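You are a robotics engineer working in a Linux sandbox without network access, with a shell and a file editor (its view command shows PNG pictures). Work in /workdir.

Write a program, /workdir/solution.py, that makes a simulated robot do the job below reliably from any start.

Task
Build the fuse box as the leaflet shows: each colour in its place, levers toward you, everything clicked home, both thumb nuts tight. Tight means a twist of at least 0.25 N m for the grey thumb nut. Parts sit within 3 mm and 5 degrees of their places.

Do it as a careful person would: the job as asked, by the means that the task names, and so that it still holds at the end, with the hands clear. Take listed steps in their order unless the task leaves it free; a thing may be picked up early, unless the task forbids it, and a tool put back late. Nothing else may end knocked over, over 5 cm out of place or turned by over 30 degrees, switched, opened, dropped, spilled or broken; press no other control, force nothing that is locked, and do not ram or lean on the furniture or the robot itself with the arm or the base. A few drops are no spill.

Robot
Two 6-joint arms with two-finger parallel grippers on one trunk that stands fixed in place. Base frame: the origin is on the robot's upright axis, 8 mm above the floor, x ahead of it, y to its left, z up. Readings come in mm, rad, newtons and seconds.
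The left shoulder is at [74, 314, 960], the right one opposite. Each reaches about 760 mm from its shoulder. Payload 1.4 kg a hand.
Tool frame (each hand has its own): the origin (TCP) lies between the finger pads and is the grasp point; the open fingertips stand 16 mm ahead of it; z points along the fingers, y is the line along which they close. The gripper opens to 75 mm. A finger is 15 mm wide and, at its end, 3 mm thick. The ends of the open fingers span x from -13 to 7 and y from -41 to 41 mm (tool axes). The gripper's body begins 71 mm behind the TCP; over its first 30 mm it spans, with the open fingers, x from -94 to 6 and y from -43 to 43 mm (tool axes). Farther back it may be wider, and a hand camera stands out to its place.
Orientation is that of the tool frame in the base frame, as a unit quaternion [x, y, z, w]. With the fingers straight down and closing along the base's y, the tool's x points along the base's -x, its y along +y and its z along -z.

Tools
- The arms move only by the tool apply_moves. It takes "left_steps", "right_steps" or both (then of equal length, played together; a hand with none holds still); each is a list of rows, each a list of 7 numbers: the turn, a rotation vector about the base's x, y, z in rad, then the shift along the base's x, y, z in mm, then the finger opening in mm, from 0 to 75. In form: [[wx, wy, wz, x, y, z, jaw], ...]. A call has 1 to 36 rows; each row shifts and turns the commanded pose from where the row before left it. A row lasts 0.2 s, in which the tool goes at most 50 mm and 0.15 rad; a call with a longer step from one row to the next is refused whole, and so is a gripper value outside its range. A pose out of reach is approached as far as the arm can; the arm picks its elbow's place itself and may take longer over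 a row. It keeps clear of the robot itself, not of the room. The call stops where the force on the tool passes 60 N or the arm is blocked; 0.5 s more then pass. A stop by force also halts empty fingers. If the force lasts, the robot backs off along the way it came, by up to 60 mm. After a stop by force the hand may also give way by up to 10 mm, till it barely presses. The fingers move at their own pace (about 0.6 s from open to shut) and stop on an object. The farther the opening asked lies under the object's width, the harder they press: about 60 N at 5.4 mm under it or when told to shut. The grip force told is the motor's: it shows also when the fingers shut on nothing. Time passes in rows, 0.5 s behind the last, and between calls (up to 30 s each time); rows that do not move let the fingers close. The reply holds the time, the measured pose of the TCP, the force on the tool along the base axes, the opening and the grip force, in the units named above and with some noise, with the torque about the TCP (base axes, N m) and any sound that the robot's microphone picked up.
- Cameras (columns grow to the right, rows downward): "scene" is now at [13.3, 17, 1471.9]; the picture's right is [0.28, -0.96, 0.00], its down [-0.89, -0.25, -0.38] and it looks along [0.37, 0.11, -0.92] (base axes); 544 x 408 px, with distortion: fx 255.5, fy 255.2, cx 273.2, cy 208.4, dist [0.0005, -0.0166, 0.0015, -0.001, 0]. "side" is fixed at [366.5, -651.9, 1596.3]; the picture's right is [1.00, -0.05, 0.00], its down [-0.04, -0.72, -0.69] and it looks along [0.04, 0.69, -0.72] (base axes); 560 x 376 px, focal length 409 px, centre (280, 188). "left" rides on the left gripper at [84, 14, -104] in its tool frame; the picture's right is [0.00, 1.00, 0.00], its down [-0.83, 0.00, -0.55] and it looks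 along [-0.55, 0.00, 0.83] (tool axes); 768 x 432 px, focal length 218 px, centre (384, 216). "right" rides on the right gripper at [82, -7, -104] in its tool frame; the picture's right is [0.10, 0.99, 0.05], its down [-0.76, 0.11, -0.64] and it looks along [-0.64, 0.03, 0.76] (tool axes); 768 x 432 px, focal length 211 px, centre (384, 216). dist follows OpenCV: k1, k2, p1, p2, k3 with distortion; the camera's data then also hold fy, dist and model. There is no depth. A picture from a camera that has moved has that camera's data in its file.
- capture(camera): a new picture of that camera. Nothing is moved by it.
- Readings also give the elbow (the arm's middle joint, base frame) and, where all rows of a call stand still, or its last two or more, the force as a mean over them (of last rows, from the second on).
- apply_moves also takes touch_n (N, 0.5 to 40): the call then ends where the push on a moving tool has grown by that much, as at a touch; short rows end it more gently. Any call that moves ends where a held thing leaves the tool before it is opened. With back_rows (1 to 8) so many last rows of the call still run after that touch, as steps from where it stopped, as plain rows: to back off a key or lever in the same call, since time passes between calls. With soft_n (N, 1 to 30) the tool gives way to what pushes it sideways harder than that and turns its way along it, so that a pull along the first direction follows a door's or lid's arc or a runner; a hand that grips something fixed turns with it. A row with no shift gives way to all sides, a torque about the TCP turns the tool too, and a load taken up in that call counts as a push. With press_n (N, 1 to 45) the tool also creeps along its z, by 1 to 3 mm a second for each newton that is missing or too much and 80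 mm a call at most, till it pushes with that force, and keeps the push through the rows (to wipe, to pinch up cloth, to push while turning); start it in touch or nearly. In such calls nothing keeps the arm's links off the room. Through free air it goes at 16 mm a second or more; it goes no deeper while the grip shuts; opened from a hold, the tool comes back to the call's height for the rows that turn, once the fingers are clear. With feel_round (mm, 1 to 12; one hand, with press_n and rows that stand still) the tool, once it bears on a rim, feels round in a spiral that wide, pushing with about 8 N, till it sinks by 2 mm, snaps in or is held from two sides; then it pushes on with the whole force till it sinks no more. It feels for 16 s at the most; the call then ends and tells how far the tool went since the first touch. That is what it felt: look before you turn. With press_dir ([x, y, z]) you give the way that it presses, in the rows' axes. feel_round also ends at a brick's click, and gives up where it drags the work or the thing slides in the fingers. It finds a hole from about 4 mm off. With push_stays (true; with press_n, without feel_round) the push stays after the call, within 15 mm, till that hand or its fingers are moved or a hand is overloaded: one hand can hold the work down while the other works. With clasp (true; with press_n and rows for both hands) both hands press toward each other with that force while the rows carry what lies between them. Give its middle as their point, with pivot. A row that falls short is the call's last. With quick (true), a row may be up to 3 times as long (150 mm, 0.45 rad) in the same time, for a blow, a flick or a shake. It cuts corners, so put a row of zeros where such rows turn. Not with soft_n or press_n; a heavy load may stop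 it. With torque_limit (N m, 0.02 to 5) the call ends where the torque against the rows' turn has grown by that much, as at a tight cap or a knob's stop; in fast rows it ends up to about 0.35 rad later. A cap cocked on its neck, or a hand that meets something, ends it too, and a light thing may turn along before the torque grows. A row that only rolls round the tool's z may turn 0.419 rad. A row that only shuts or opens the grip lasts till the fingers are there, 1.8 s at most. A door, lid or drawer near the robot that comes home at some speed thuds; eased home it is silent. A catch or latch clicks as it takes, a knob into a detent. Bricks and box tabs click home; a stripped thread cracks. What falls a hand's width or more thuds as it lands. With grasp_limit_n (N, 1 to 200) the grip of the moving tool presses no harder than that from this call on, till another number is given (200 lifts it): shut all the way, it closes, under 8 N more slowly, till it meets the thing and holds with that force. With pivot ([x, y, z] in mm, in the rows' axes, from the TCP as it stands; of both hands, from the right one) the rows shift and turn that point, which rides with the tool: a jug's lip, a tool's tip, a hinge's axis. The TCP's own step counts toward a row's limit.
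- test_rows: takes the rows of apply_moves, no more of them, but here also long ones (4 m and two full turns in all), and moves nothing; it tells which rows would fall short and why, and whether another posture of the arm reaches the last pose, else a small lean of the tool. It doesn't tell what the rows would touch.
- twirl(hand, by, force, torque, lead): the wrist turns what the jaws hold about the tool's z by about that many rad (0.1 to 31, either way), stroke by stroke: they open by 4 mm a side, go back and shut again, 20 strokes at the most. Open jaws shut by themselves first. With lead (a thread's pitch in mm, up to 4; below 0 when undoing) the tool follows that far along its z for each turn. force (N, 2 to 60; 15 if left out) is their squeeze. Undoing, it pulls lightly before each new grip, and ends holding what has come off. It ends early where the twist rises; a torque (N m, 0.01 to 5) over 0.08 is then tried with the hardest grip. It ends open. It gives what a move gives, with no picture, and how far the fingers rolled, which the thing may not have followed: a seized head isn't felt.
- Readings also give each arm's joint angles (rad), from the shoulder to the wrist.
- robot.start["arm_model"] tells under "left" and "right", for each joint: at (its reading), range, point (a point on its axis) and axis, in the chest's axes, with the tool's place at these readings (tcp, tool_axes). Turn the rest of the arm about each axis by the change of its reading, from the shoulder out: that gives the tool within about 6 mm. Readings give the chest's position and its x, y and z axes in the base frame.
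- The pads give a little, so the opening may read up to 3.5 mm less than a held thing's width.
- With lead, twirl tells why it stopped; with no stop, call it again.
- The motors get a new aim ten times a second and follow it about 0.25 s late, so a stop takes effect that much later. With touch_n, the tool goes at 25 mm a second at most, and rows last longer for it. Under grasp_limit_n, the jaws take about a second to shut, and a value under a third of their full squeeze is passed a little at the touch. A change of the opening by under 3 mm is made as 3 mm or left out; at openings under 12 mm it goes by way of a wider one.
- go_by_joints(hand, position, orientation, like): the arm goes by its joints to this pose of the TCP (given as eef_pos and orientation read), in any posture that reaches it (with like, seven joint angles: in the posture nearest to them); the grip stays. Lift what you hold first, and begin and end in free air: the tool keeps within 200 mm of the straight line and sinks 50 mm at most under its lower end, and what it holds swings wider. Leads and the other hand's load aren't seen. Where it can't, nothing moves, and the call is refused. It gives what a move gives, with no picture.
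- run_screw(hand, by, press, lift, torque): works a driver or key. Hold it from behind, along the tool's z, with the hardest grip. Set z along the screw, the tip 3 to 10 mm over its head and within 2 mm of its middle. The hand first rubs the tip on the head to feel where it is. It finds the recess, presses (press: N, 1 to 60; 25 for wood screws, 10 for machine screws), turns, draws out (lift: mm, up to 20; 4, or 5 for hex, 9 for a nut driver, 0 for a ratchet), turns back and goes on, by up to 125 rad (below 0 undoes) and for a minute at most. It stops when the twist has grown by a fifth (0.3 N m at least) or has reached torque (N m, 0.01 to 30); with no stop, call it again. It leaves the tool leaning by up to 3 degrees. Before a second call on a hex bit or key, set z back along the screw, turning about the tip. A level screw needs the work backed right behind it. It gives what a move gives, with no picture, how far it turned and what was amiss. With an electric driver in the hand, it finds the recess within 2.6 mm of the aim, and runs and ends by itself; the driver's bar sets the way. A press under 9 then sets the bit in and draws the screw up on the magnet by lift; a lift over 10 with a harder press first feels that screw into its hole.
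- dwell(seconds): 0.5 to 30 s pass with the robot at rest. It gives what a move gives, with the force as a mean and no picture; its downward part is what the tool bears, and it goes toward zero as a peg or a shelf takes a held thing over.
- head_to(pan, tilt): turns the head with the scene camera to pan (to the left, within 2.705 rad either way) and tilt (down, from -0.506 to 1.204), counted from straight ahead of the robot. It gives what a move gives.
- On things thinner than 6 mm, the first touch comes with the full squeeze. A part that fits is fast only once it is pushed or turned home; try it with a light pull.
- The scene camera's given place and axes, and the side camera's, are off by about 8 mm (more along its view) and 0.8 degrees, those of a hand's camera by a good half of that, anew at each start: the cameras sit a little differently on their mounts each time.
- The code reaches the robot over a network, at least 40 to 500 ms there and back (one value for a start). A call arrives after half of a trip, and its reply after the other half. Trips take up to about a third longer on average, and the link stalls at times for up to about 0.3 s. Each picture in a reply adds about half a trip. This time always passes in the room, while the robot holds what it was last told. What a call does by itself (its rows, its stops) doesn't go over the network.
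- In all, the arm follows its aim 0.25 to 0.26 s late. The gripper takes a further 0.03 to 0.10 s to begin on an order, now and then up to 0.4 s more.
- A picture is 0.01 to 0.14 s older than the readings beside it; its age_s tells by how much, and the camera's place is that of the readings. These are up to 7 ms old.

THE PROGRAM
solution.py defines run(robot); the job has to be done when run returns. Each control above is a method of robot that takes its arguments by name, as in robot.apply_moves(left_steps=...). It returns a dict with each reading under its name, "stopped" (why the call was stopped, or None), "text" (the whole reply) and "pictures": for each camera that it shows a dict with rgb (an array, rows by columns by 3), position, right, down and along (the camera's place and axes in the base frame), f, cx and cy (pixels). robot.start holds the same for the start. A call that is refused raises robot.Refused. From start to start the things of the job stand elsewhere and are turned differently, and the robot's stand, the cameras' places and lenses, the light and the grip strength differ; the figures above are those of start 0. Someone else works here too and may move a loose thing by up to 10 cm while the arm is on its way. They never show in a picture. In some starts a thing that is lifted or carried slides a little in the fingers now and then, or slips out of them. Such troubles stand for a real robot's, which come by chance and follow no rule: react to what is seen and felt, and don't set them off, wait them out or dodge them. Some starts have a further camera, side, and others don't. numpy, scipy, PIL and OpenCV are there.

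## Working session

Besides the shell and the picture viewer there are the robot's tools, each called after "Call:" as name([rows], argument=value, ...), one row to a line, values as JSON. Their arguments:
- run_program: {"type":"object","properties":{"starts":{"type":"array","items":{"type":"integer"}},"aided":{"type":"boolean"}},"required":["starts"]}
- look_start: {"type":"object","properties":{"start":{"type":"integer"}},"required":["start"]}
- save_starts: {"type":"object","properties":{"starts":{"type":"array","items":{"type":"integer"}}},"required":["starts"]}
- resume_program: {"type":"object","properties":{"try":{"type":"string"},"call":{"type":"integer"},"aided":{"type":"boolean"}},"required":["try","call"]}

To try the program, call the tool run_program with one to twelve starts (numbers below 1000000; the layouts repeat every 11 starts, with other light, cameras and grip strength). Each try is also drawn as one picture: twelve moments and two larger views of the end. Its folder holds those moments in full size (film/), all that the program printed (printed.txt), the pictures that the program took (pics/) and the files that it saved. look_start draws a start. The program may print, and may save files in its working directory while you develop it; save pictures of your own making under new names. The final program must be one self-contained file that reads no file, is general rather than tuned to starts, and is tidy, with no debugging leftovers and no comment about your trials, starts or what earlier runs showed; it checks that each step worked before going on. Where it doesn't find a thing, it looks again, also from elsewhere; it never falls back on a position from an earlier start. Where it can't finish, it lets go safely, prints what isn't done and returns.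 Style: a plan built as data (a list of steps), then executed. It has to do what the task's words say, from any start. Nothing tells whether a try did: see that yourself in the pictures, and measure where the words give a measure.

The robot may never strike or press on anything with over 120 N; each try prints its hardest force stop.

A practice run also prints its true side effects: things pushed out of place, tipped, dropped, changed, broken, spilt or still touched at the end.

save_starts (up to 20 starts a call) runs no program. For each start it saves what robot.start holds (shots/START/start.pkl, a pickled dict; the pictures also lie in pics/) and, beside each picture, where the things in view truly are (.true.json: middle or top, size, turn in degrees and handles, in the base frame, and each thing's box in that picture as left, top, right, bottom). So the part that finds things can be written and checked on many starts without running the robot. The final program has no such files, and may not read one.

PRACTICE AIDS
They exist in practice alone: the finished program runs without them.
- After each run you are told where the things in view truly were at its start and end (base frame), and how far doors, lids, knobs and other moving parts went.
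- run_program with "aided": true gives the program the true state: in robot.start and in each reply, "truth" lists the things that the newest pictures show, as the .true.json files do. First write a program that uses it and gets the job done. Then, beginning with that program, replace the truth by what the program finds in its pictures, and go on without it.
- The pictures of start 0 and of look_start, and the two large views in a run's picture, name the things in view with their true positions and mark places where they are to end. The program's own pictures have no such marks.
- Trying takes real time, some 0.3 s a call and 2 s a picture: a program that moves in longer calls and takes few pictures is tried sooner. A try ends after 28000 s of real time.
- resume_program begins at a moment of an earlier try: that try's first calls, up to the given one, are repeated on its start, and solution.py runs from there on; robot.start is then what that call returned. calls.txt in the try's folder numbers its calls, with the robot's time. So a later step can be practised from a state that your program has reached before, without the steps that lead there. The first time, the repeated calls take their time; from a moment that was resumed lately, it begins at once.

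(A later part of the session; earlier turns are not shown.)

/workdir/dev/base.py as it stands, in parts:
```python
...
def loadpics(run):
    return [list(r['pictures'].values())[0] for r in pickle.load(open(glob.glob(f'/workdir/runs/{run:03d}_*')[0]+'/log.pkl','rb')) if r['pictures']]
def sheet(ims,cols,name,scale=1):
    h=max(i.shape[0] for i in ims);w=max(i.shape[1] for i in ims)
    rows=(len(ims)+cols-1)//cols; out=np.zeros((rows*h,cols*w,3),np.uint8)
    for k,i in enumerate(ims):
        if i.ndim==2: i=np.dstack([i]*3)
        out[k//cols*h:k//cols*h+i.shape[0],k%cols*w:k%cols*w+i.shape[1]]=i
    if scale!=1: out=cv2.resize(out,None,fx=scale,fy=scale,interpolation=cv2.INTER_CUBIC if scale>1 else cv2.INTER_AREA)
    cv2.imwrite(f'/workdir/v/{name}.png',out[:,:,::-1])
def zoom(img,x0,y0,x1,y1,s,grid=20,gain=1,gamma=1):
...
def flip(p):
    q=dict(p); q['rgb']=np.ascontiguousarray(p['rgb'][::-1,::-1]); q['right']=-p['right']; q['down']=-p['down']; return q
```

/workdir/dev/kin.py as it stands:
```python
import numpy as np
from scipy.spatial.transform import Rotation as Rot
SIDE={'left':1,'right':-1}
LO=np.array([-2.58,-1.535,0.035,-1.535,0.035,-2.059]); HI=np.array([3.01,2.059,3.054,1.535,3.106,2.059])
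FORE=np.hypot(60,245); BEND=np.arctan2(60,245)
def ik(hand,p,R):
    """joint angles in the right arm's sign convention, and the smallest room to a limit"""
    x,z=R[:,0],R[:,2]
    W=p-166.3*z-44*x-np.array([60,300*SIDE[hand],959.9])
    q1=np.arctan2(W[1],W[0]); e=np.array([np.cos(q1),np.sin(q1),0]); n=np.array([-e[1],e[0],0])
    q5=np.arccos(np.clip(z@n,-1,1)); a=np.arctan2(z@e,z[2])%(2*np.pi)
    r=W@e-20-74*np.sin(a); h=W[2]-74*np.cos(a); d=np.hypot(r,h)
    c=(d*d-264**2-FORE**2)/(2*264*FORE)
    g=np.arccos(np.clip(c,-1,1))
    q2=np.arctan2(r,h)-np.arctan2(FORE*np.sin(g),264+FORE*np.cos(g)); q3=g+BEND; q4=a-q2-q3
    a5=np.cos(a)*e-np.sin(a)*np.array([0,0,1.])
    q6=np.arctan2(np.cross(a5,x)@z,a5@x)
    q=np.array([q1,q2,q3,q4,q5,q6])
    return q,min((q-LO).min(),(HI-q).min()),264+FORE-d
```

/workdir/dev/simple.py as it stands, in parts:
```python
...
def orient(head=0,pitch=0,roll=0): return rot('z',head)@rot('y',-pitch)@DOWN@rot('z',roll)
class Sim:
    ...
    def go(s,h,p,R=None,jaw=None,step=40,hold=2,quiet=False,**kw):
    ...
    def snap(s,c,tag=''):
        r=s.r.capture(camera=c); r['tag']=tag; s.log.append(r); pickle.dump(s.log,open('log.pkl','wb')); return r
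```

View /workdir/v/a.png

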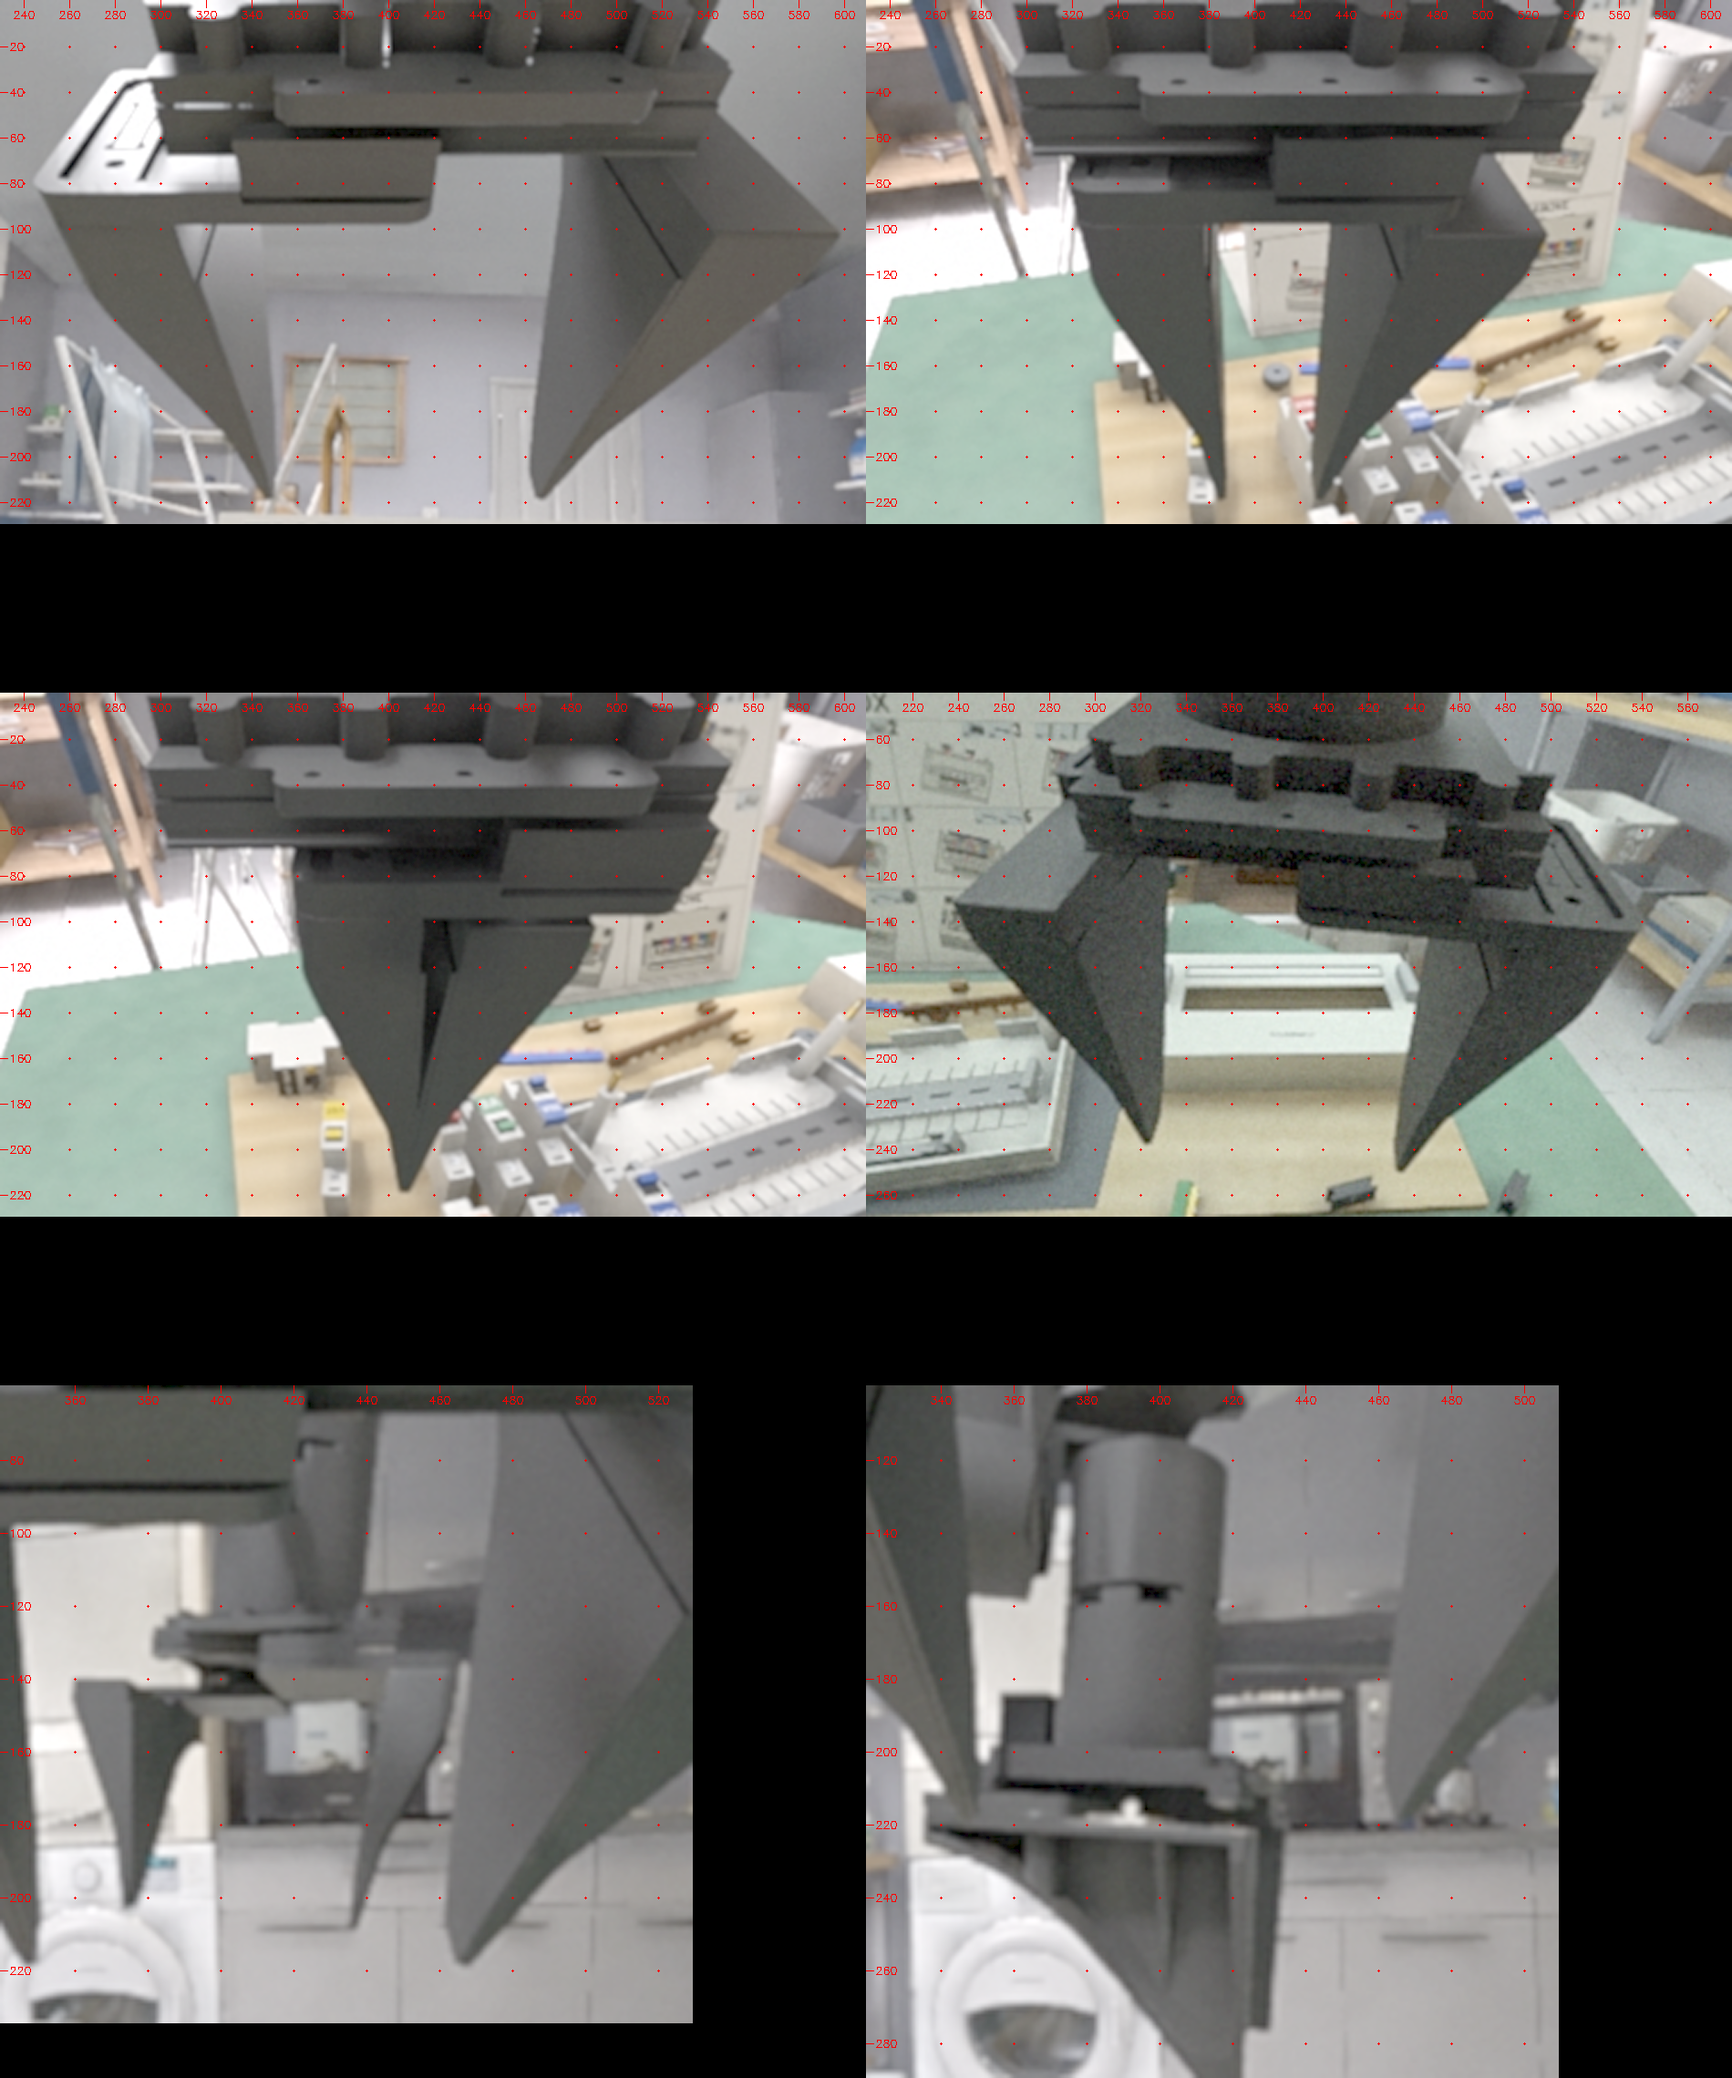

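```bash
cd /workdir; cat > /tmp/e.py <<'EOF'
def run(robot):
    s=Sim(robot)
    robot.head_to(pan=0,tilt=0.95)
    s.go('right',[420,-200,1000],orient(20,40))
    s.go('right',[400,0,1180],orient(50,80))
    for roll in (0,30,60,90,115,60,0,-30,-60,-90):
        R=orient(80,90,roll); s.go('right',np.array([240,110,1240])+R@[44,0,0],R); s.snap('scene')
    s.go('right',[400,0,1180],orient(50,80))
    s.go('right',[420,-200,1000],orient(20,40))
    s.go('right',[380,-100,900],orient(0,0))
    s.go('left',[380,300,1000],orient(-20,40))
    s.go('left',[400,100,990],orient(-60,70))
    for roll in (0,-30,-60,-90,0,30,60,90):
        R=orient(0,0,roll); s.go('right',np.array([440,-60,860])+R@[44,0,0],R); s.snap('left','other')
EOF
cat dev/kin.py dev/simple.py /tmp/e.py > solution.py; python3 - <<'EOF'
exec(open('/workdir/solution.py').read())
for roll in (0,90,-90):
    R=orient(80,90,roll); print(ik('right',np.array([240,110,1240])+R@[44,0,0],R))
print(ik('left',np.array([400,100,990]),orient(-60,70)))
EOF
```

```text
(array([ 1.02032544e+00, -2.15135050e-01,  1.93803329e+00, -1.52101909e-01,
        1.19485836e+00, -5.90414433e-17]), np.float64(1.1159667133495723), np.float64(175.00175571171656))
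(array([ 1.02032544, -0.21513505,  1.93803329, -0.15210191,  1.19485836,
        1.57079633]), np.float64(0.4882036732051038), np.float64(175.00175571171656))
(array([ 1.02032544, -0.21513505,  1.93803329, -0.15210191,  1.19485836,
       -1.57079633]), np.float64(0.4882036732051036), np.float64(175.00175571171656))
(array([-0.28080276, -0.14215799,  2.3592287 , -0.1784575 ,  2.28064206,
        0.31808187]), np.float64(0.6947712963633852), np.float64(263.44436647301154))
```

Call:
run_program(starts=[0])

```text
start 0: the program ran to its end; ended at 57 s after 43 calls; force stops 0; side effects: none; picture: runs/007_start0/film.png
truly, at the start (base frame, mm): cable grommet middle [435.0, -151.0, 750.0], turned 117.0 degrees; cable grommet middle [461.0, -268.0, 741.0], turned -26.0 degrees; brown comb busbar middle [597.0, 217.0, 753.0], turned 118.0 degrees; blue comb busbar middle [587.0, 359.0, 744.0], turned 92.0 degrees; fuse box cover middle [619.0, -78.0, 770.0], turned 101.0 degrees; green earth bar middle [427.0, -87.0, 747.0], turned 10.0 degrees; residual current switch middle [570.0, 560.0, 758.0], turned 60.0 degrees; twenty amp breaker middle [334.0, 525.0, 776.0], turned 100.0 degrees; sixteen amp breaker middle [385.0, 324.0, 776.0], turned 95.0 degrees; ten amp breaker middle [444.0, 520.0, 776.0], turned -90.0 degrees; sixteen amp breaker middle [354.0, 379.0, 776.0], turned -81.0 degrees; twenty amp breaker middle [457.0, 445.0, 776.0], turned -77.0 degrees; ten amp breaker middle [330.0, 482.0, 776.0], turned 88.0 degrees; sixteen amp breaker middle [469.0, 375.0, 776.0], turned 102.0 degrees; two amp breaker middle [450.0, 409.0, 775.0], turned -73.0 degrees; night rate contactor middle [352.0, 430.0, 775.0], turned 106.0 degrees
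truly, at the end (base frame, mm): cable grommet middle [435.0, -151.0, 750.0], turned 117.0 degrees; cable grommet middle [461.0, -268.0, 741.0], turned -26.0 degrees; brown comb busbar middle [597.0, 217.0, 753.0], turned 118.0 degrees; blue comb busbar middle [587.0, 359.0, 744.0], turned 92.0 degrees; fuse box cover middle [619.0, -78.0, 770.0], turned 101.0 degrees; green earth bar middle [427.0, -87.0, 747.0], turned 10.0 degrees; residual current switch middle [570.0, 560.0, 758.0], turned 60.0 degrees; twenty amp breaker middle [334.0, 525.0, 776.0], turned 100.0 degrees; sixteen amp breaker middle [385.0, 324.0, 776.0], turned 95.0 degrees; ten amp breaker middle [444.0, 520.0, 776.0], turned -90.0 degrees; sixteen amp breaker middle [354.0, 379.0, 776.0], turned -81.0 degrees; twenty amp breaker middle [457.0, 445.0, 776.0], turned -77.0 degrees; ten amp breaker middle [330.0, 482.0, 776.0], turned 88.0 degrees; sixteen amp breaker middle [469.0, 375.0, 776.0], turned 102.0 degrees; two amp breaker middle [450.0, 409.0, 775.0], turned -73.0 degrees; night rate contactor middle [352.0, 430.0, 775.0], turned 106.0 degrees
-0.1] F [-2.3, -2.6, -2.4] w 74.9 0.1 None []
right [ 240.  110. 1196.] err [-1.8 -1.9 -0.3] [-0.2  0.1 -0. ] F [-0.1, 0.8, 0.7] w 74.9 0.1 None []
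right [ 218.3  113.8 1201.9] err [ 0.4 -0.2 -0.5] [-0.1 -0.3 -0.2] F [-0.7, 0.9, 1.5] w 74.9 0.1 None []
right [ 202.5  116.6 1218. ] err [-0.4  0.4 -0.8] [-0.2 -0.1 -0.1] F [-0.4, -0.8, -0.3] w 74.9 0.0 None []
right [ 196.7  117.6 1240. ] err [-0.6  0.1 -0.3] [-0.1 -0.2  0.2] F [-0.6, -1.4, -1.4] w 74.9 0.1 None []
right [ 200.7  116.9 1258.6] err [-0.8 -0.2 -0.5] [-0.  -0.1  0.2] F [1.4, 0.0, -1.4] w 74.9 0.0 None []
right [ 202.5  116.6 1218. ] err [-1.3  0.2  0.3] [-0.1  0.2  0.3] F [-0.5, -2.0, -0.6] w 74.9 0.0 None []
right [ 240.  110. 1196.] err [-0.5  1.4 -0.4] [-0.   0.2 -0. ] F [-1.3, -1.0, -0.8] w 74.9 0.0 None []
right [ 261.7  106.2 1201.9] err [-0.3  1.  -0.4] [ 0.1  0.2 -0.1] F [-2.0, -2.3, -3.2] w 74.9 0.0 None []
right [ 277.5  103.4 1218. ] err [-0.5  0.3 -1.2] [-0.   0.3 -0.2] F [-1.8, -2.0, -2.0] w 74.9 0.1 None []
right [ 283.3  102.4 1240. ] err [-0.1  1.1  0.9] [ 0.   0.4 -0.3] F [0.7, 1.1, 0.4] w 74.9 0.1 None []
right [ 400.    0. 1180.] err [0.  1.3 1.6] [-0.3 -0.2 -0.1] F [-0.9, 0.1, 0.3] w 74.9 0.0 None []
right [ 420. -200. 1000.] err [ 1.  -0.9  2.2] [ 0.  -0.1 -0.1] F [-2.5, -0.1, -0.1] w 74.9 0.1 None []
right [ 380. -100.  900.] err [-2.8 -1.8 -1.7] [-0.3 -0.1  0.3] F [-3.0, -1.9, -0.3] w 74.9 0.0 None []
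left [ 380.  300. 1000.] err [ 3.1 -1.   1.3] [ 0.  -0.2 -0.1] F [0.4, 0.2, -0.4] w 74.9 0.0 None []
left [400. 100. 990.] err [ 1.4  0.  -2. ] [-0.  -0.1  0.1] F [0.1, -0.2, 0.9] w 74.9 0.0 None []
right [396. -60. 860.] err [-0.7 -0.9 -0.1] [-0.3 -0.1  0.3] F [-4.5, -2.8, 0.5] w 74.9 0.1 None []
right [401.9 -82.  860. ] err [ 0.3  0.9 -0.4] [-0.1 -0.  -0.2] F [3.1, 2.2, 1.1] w 74.9 0.1 None []
right [418.  -98.1 860. ] err [1.4 0.6 0.7] [-0.1 -0.1 -0.3] F [-2.1, -0.7, -0.2] w 74.9 0.1 None []
right [ 440. -104.  860.] err [-0.4  0.4  0.2] [-0.2  0.  -0.2] F [2.0, 1.0, 0.4] w 74.9 0.2 None []
right [396. -60. 860.] err [-0.2 -0.2 -0.4] [-0.2  0.3  0.3] F [1.5, 1.1, -0.9] w 74.9 0.1 None []
right [401.9 -38.  860. ] err [ 0.2  1.1 -0.3] [-0.2  0.3  0.3] F [-0.3, 0.5, -1.2] w 74.9 0.0 None []
right [418.  -21.9 860. ] err [1.1 1.6 0. ] [-0.1  0.1  0.3] F [-1.2, -1.4, -1.1] w 74.9 0.1 None []
UNREACHABLE right [440. -16. 860.] (array([0.56331626, 0.76231702, 1.25035943, 1.12891621, 1.57079633,
       2.13411259]), np.float64(-0.0751125882868644), np.float64(64.4276191584255))
```

```bash
cd /workdir; cat > /tmp/a.py <<'EOF'
import sys; sys.path.insert(0,'/workdir/dev')
from base import *
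P=loadpics(7)
sheet([zoom(p['rgb'],130,40,480,330,1.3,0,gamma=.6) for p in P[:10]]+[zoom(flip(p)['rgb'],220,130,570,420,1.3,0,gamma=.6) for p in P[10:]],4,'a')
EOF
python3 /tmp/a.py
```

```text
(no output)
```

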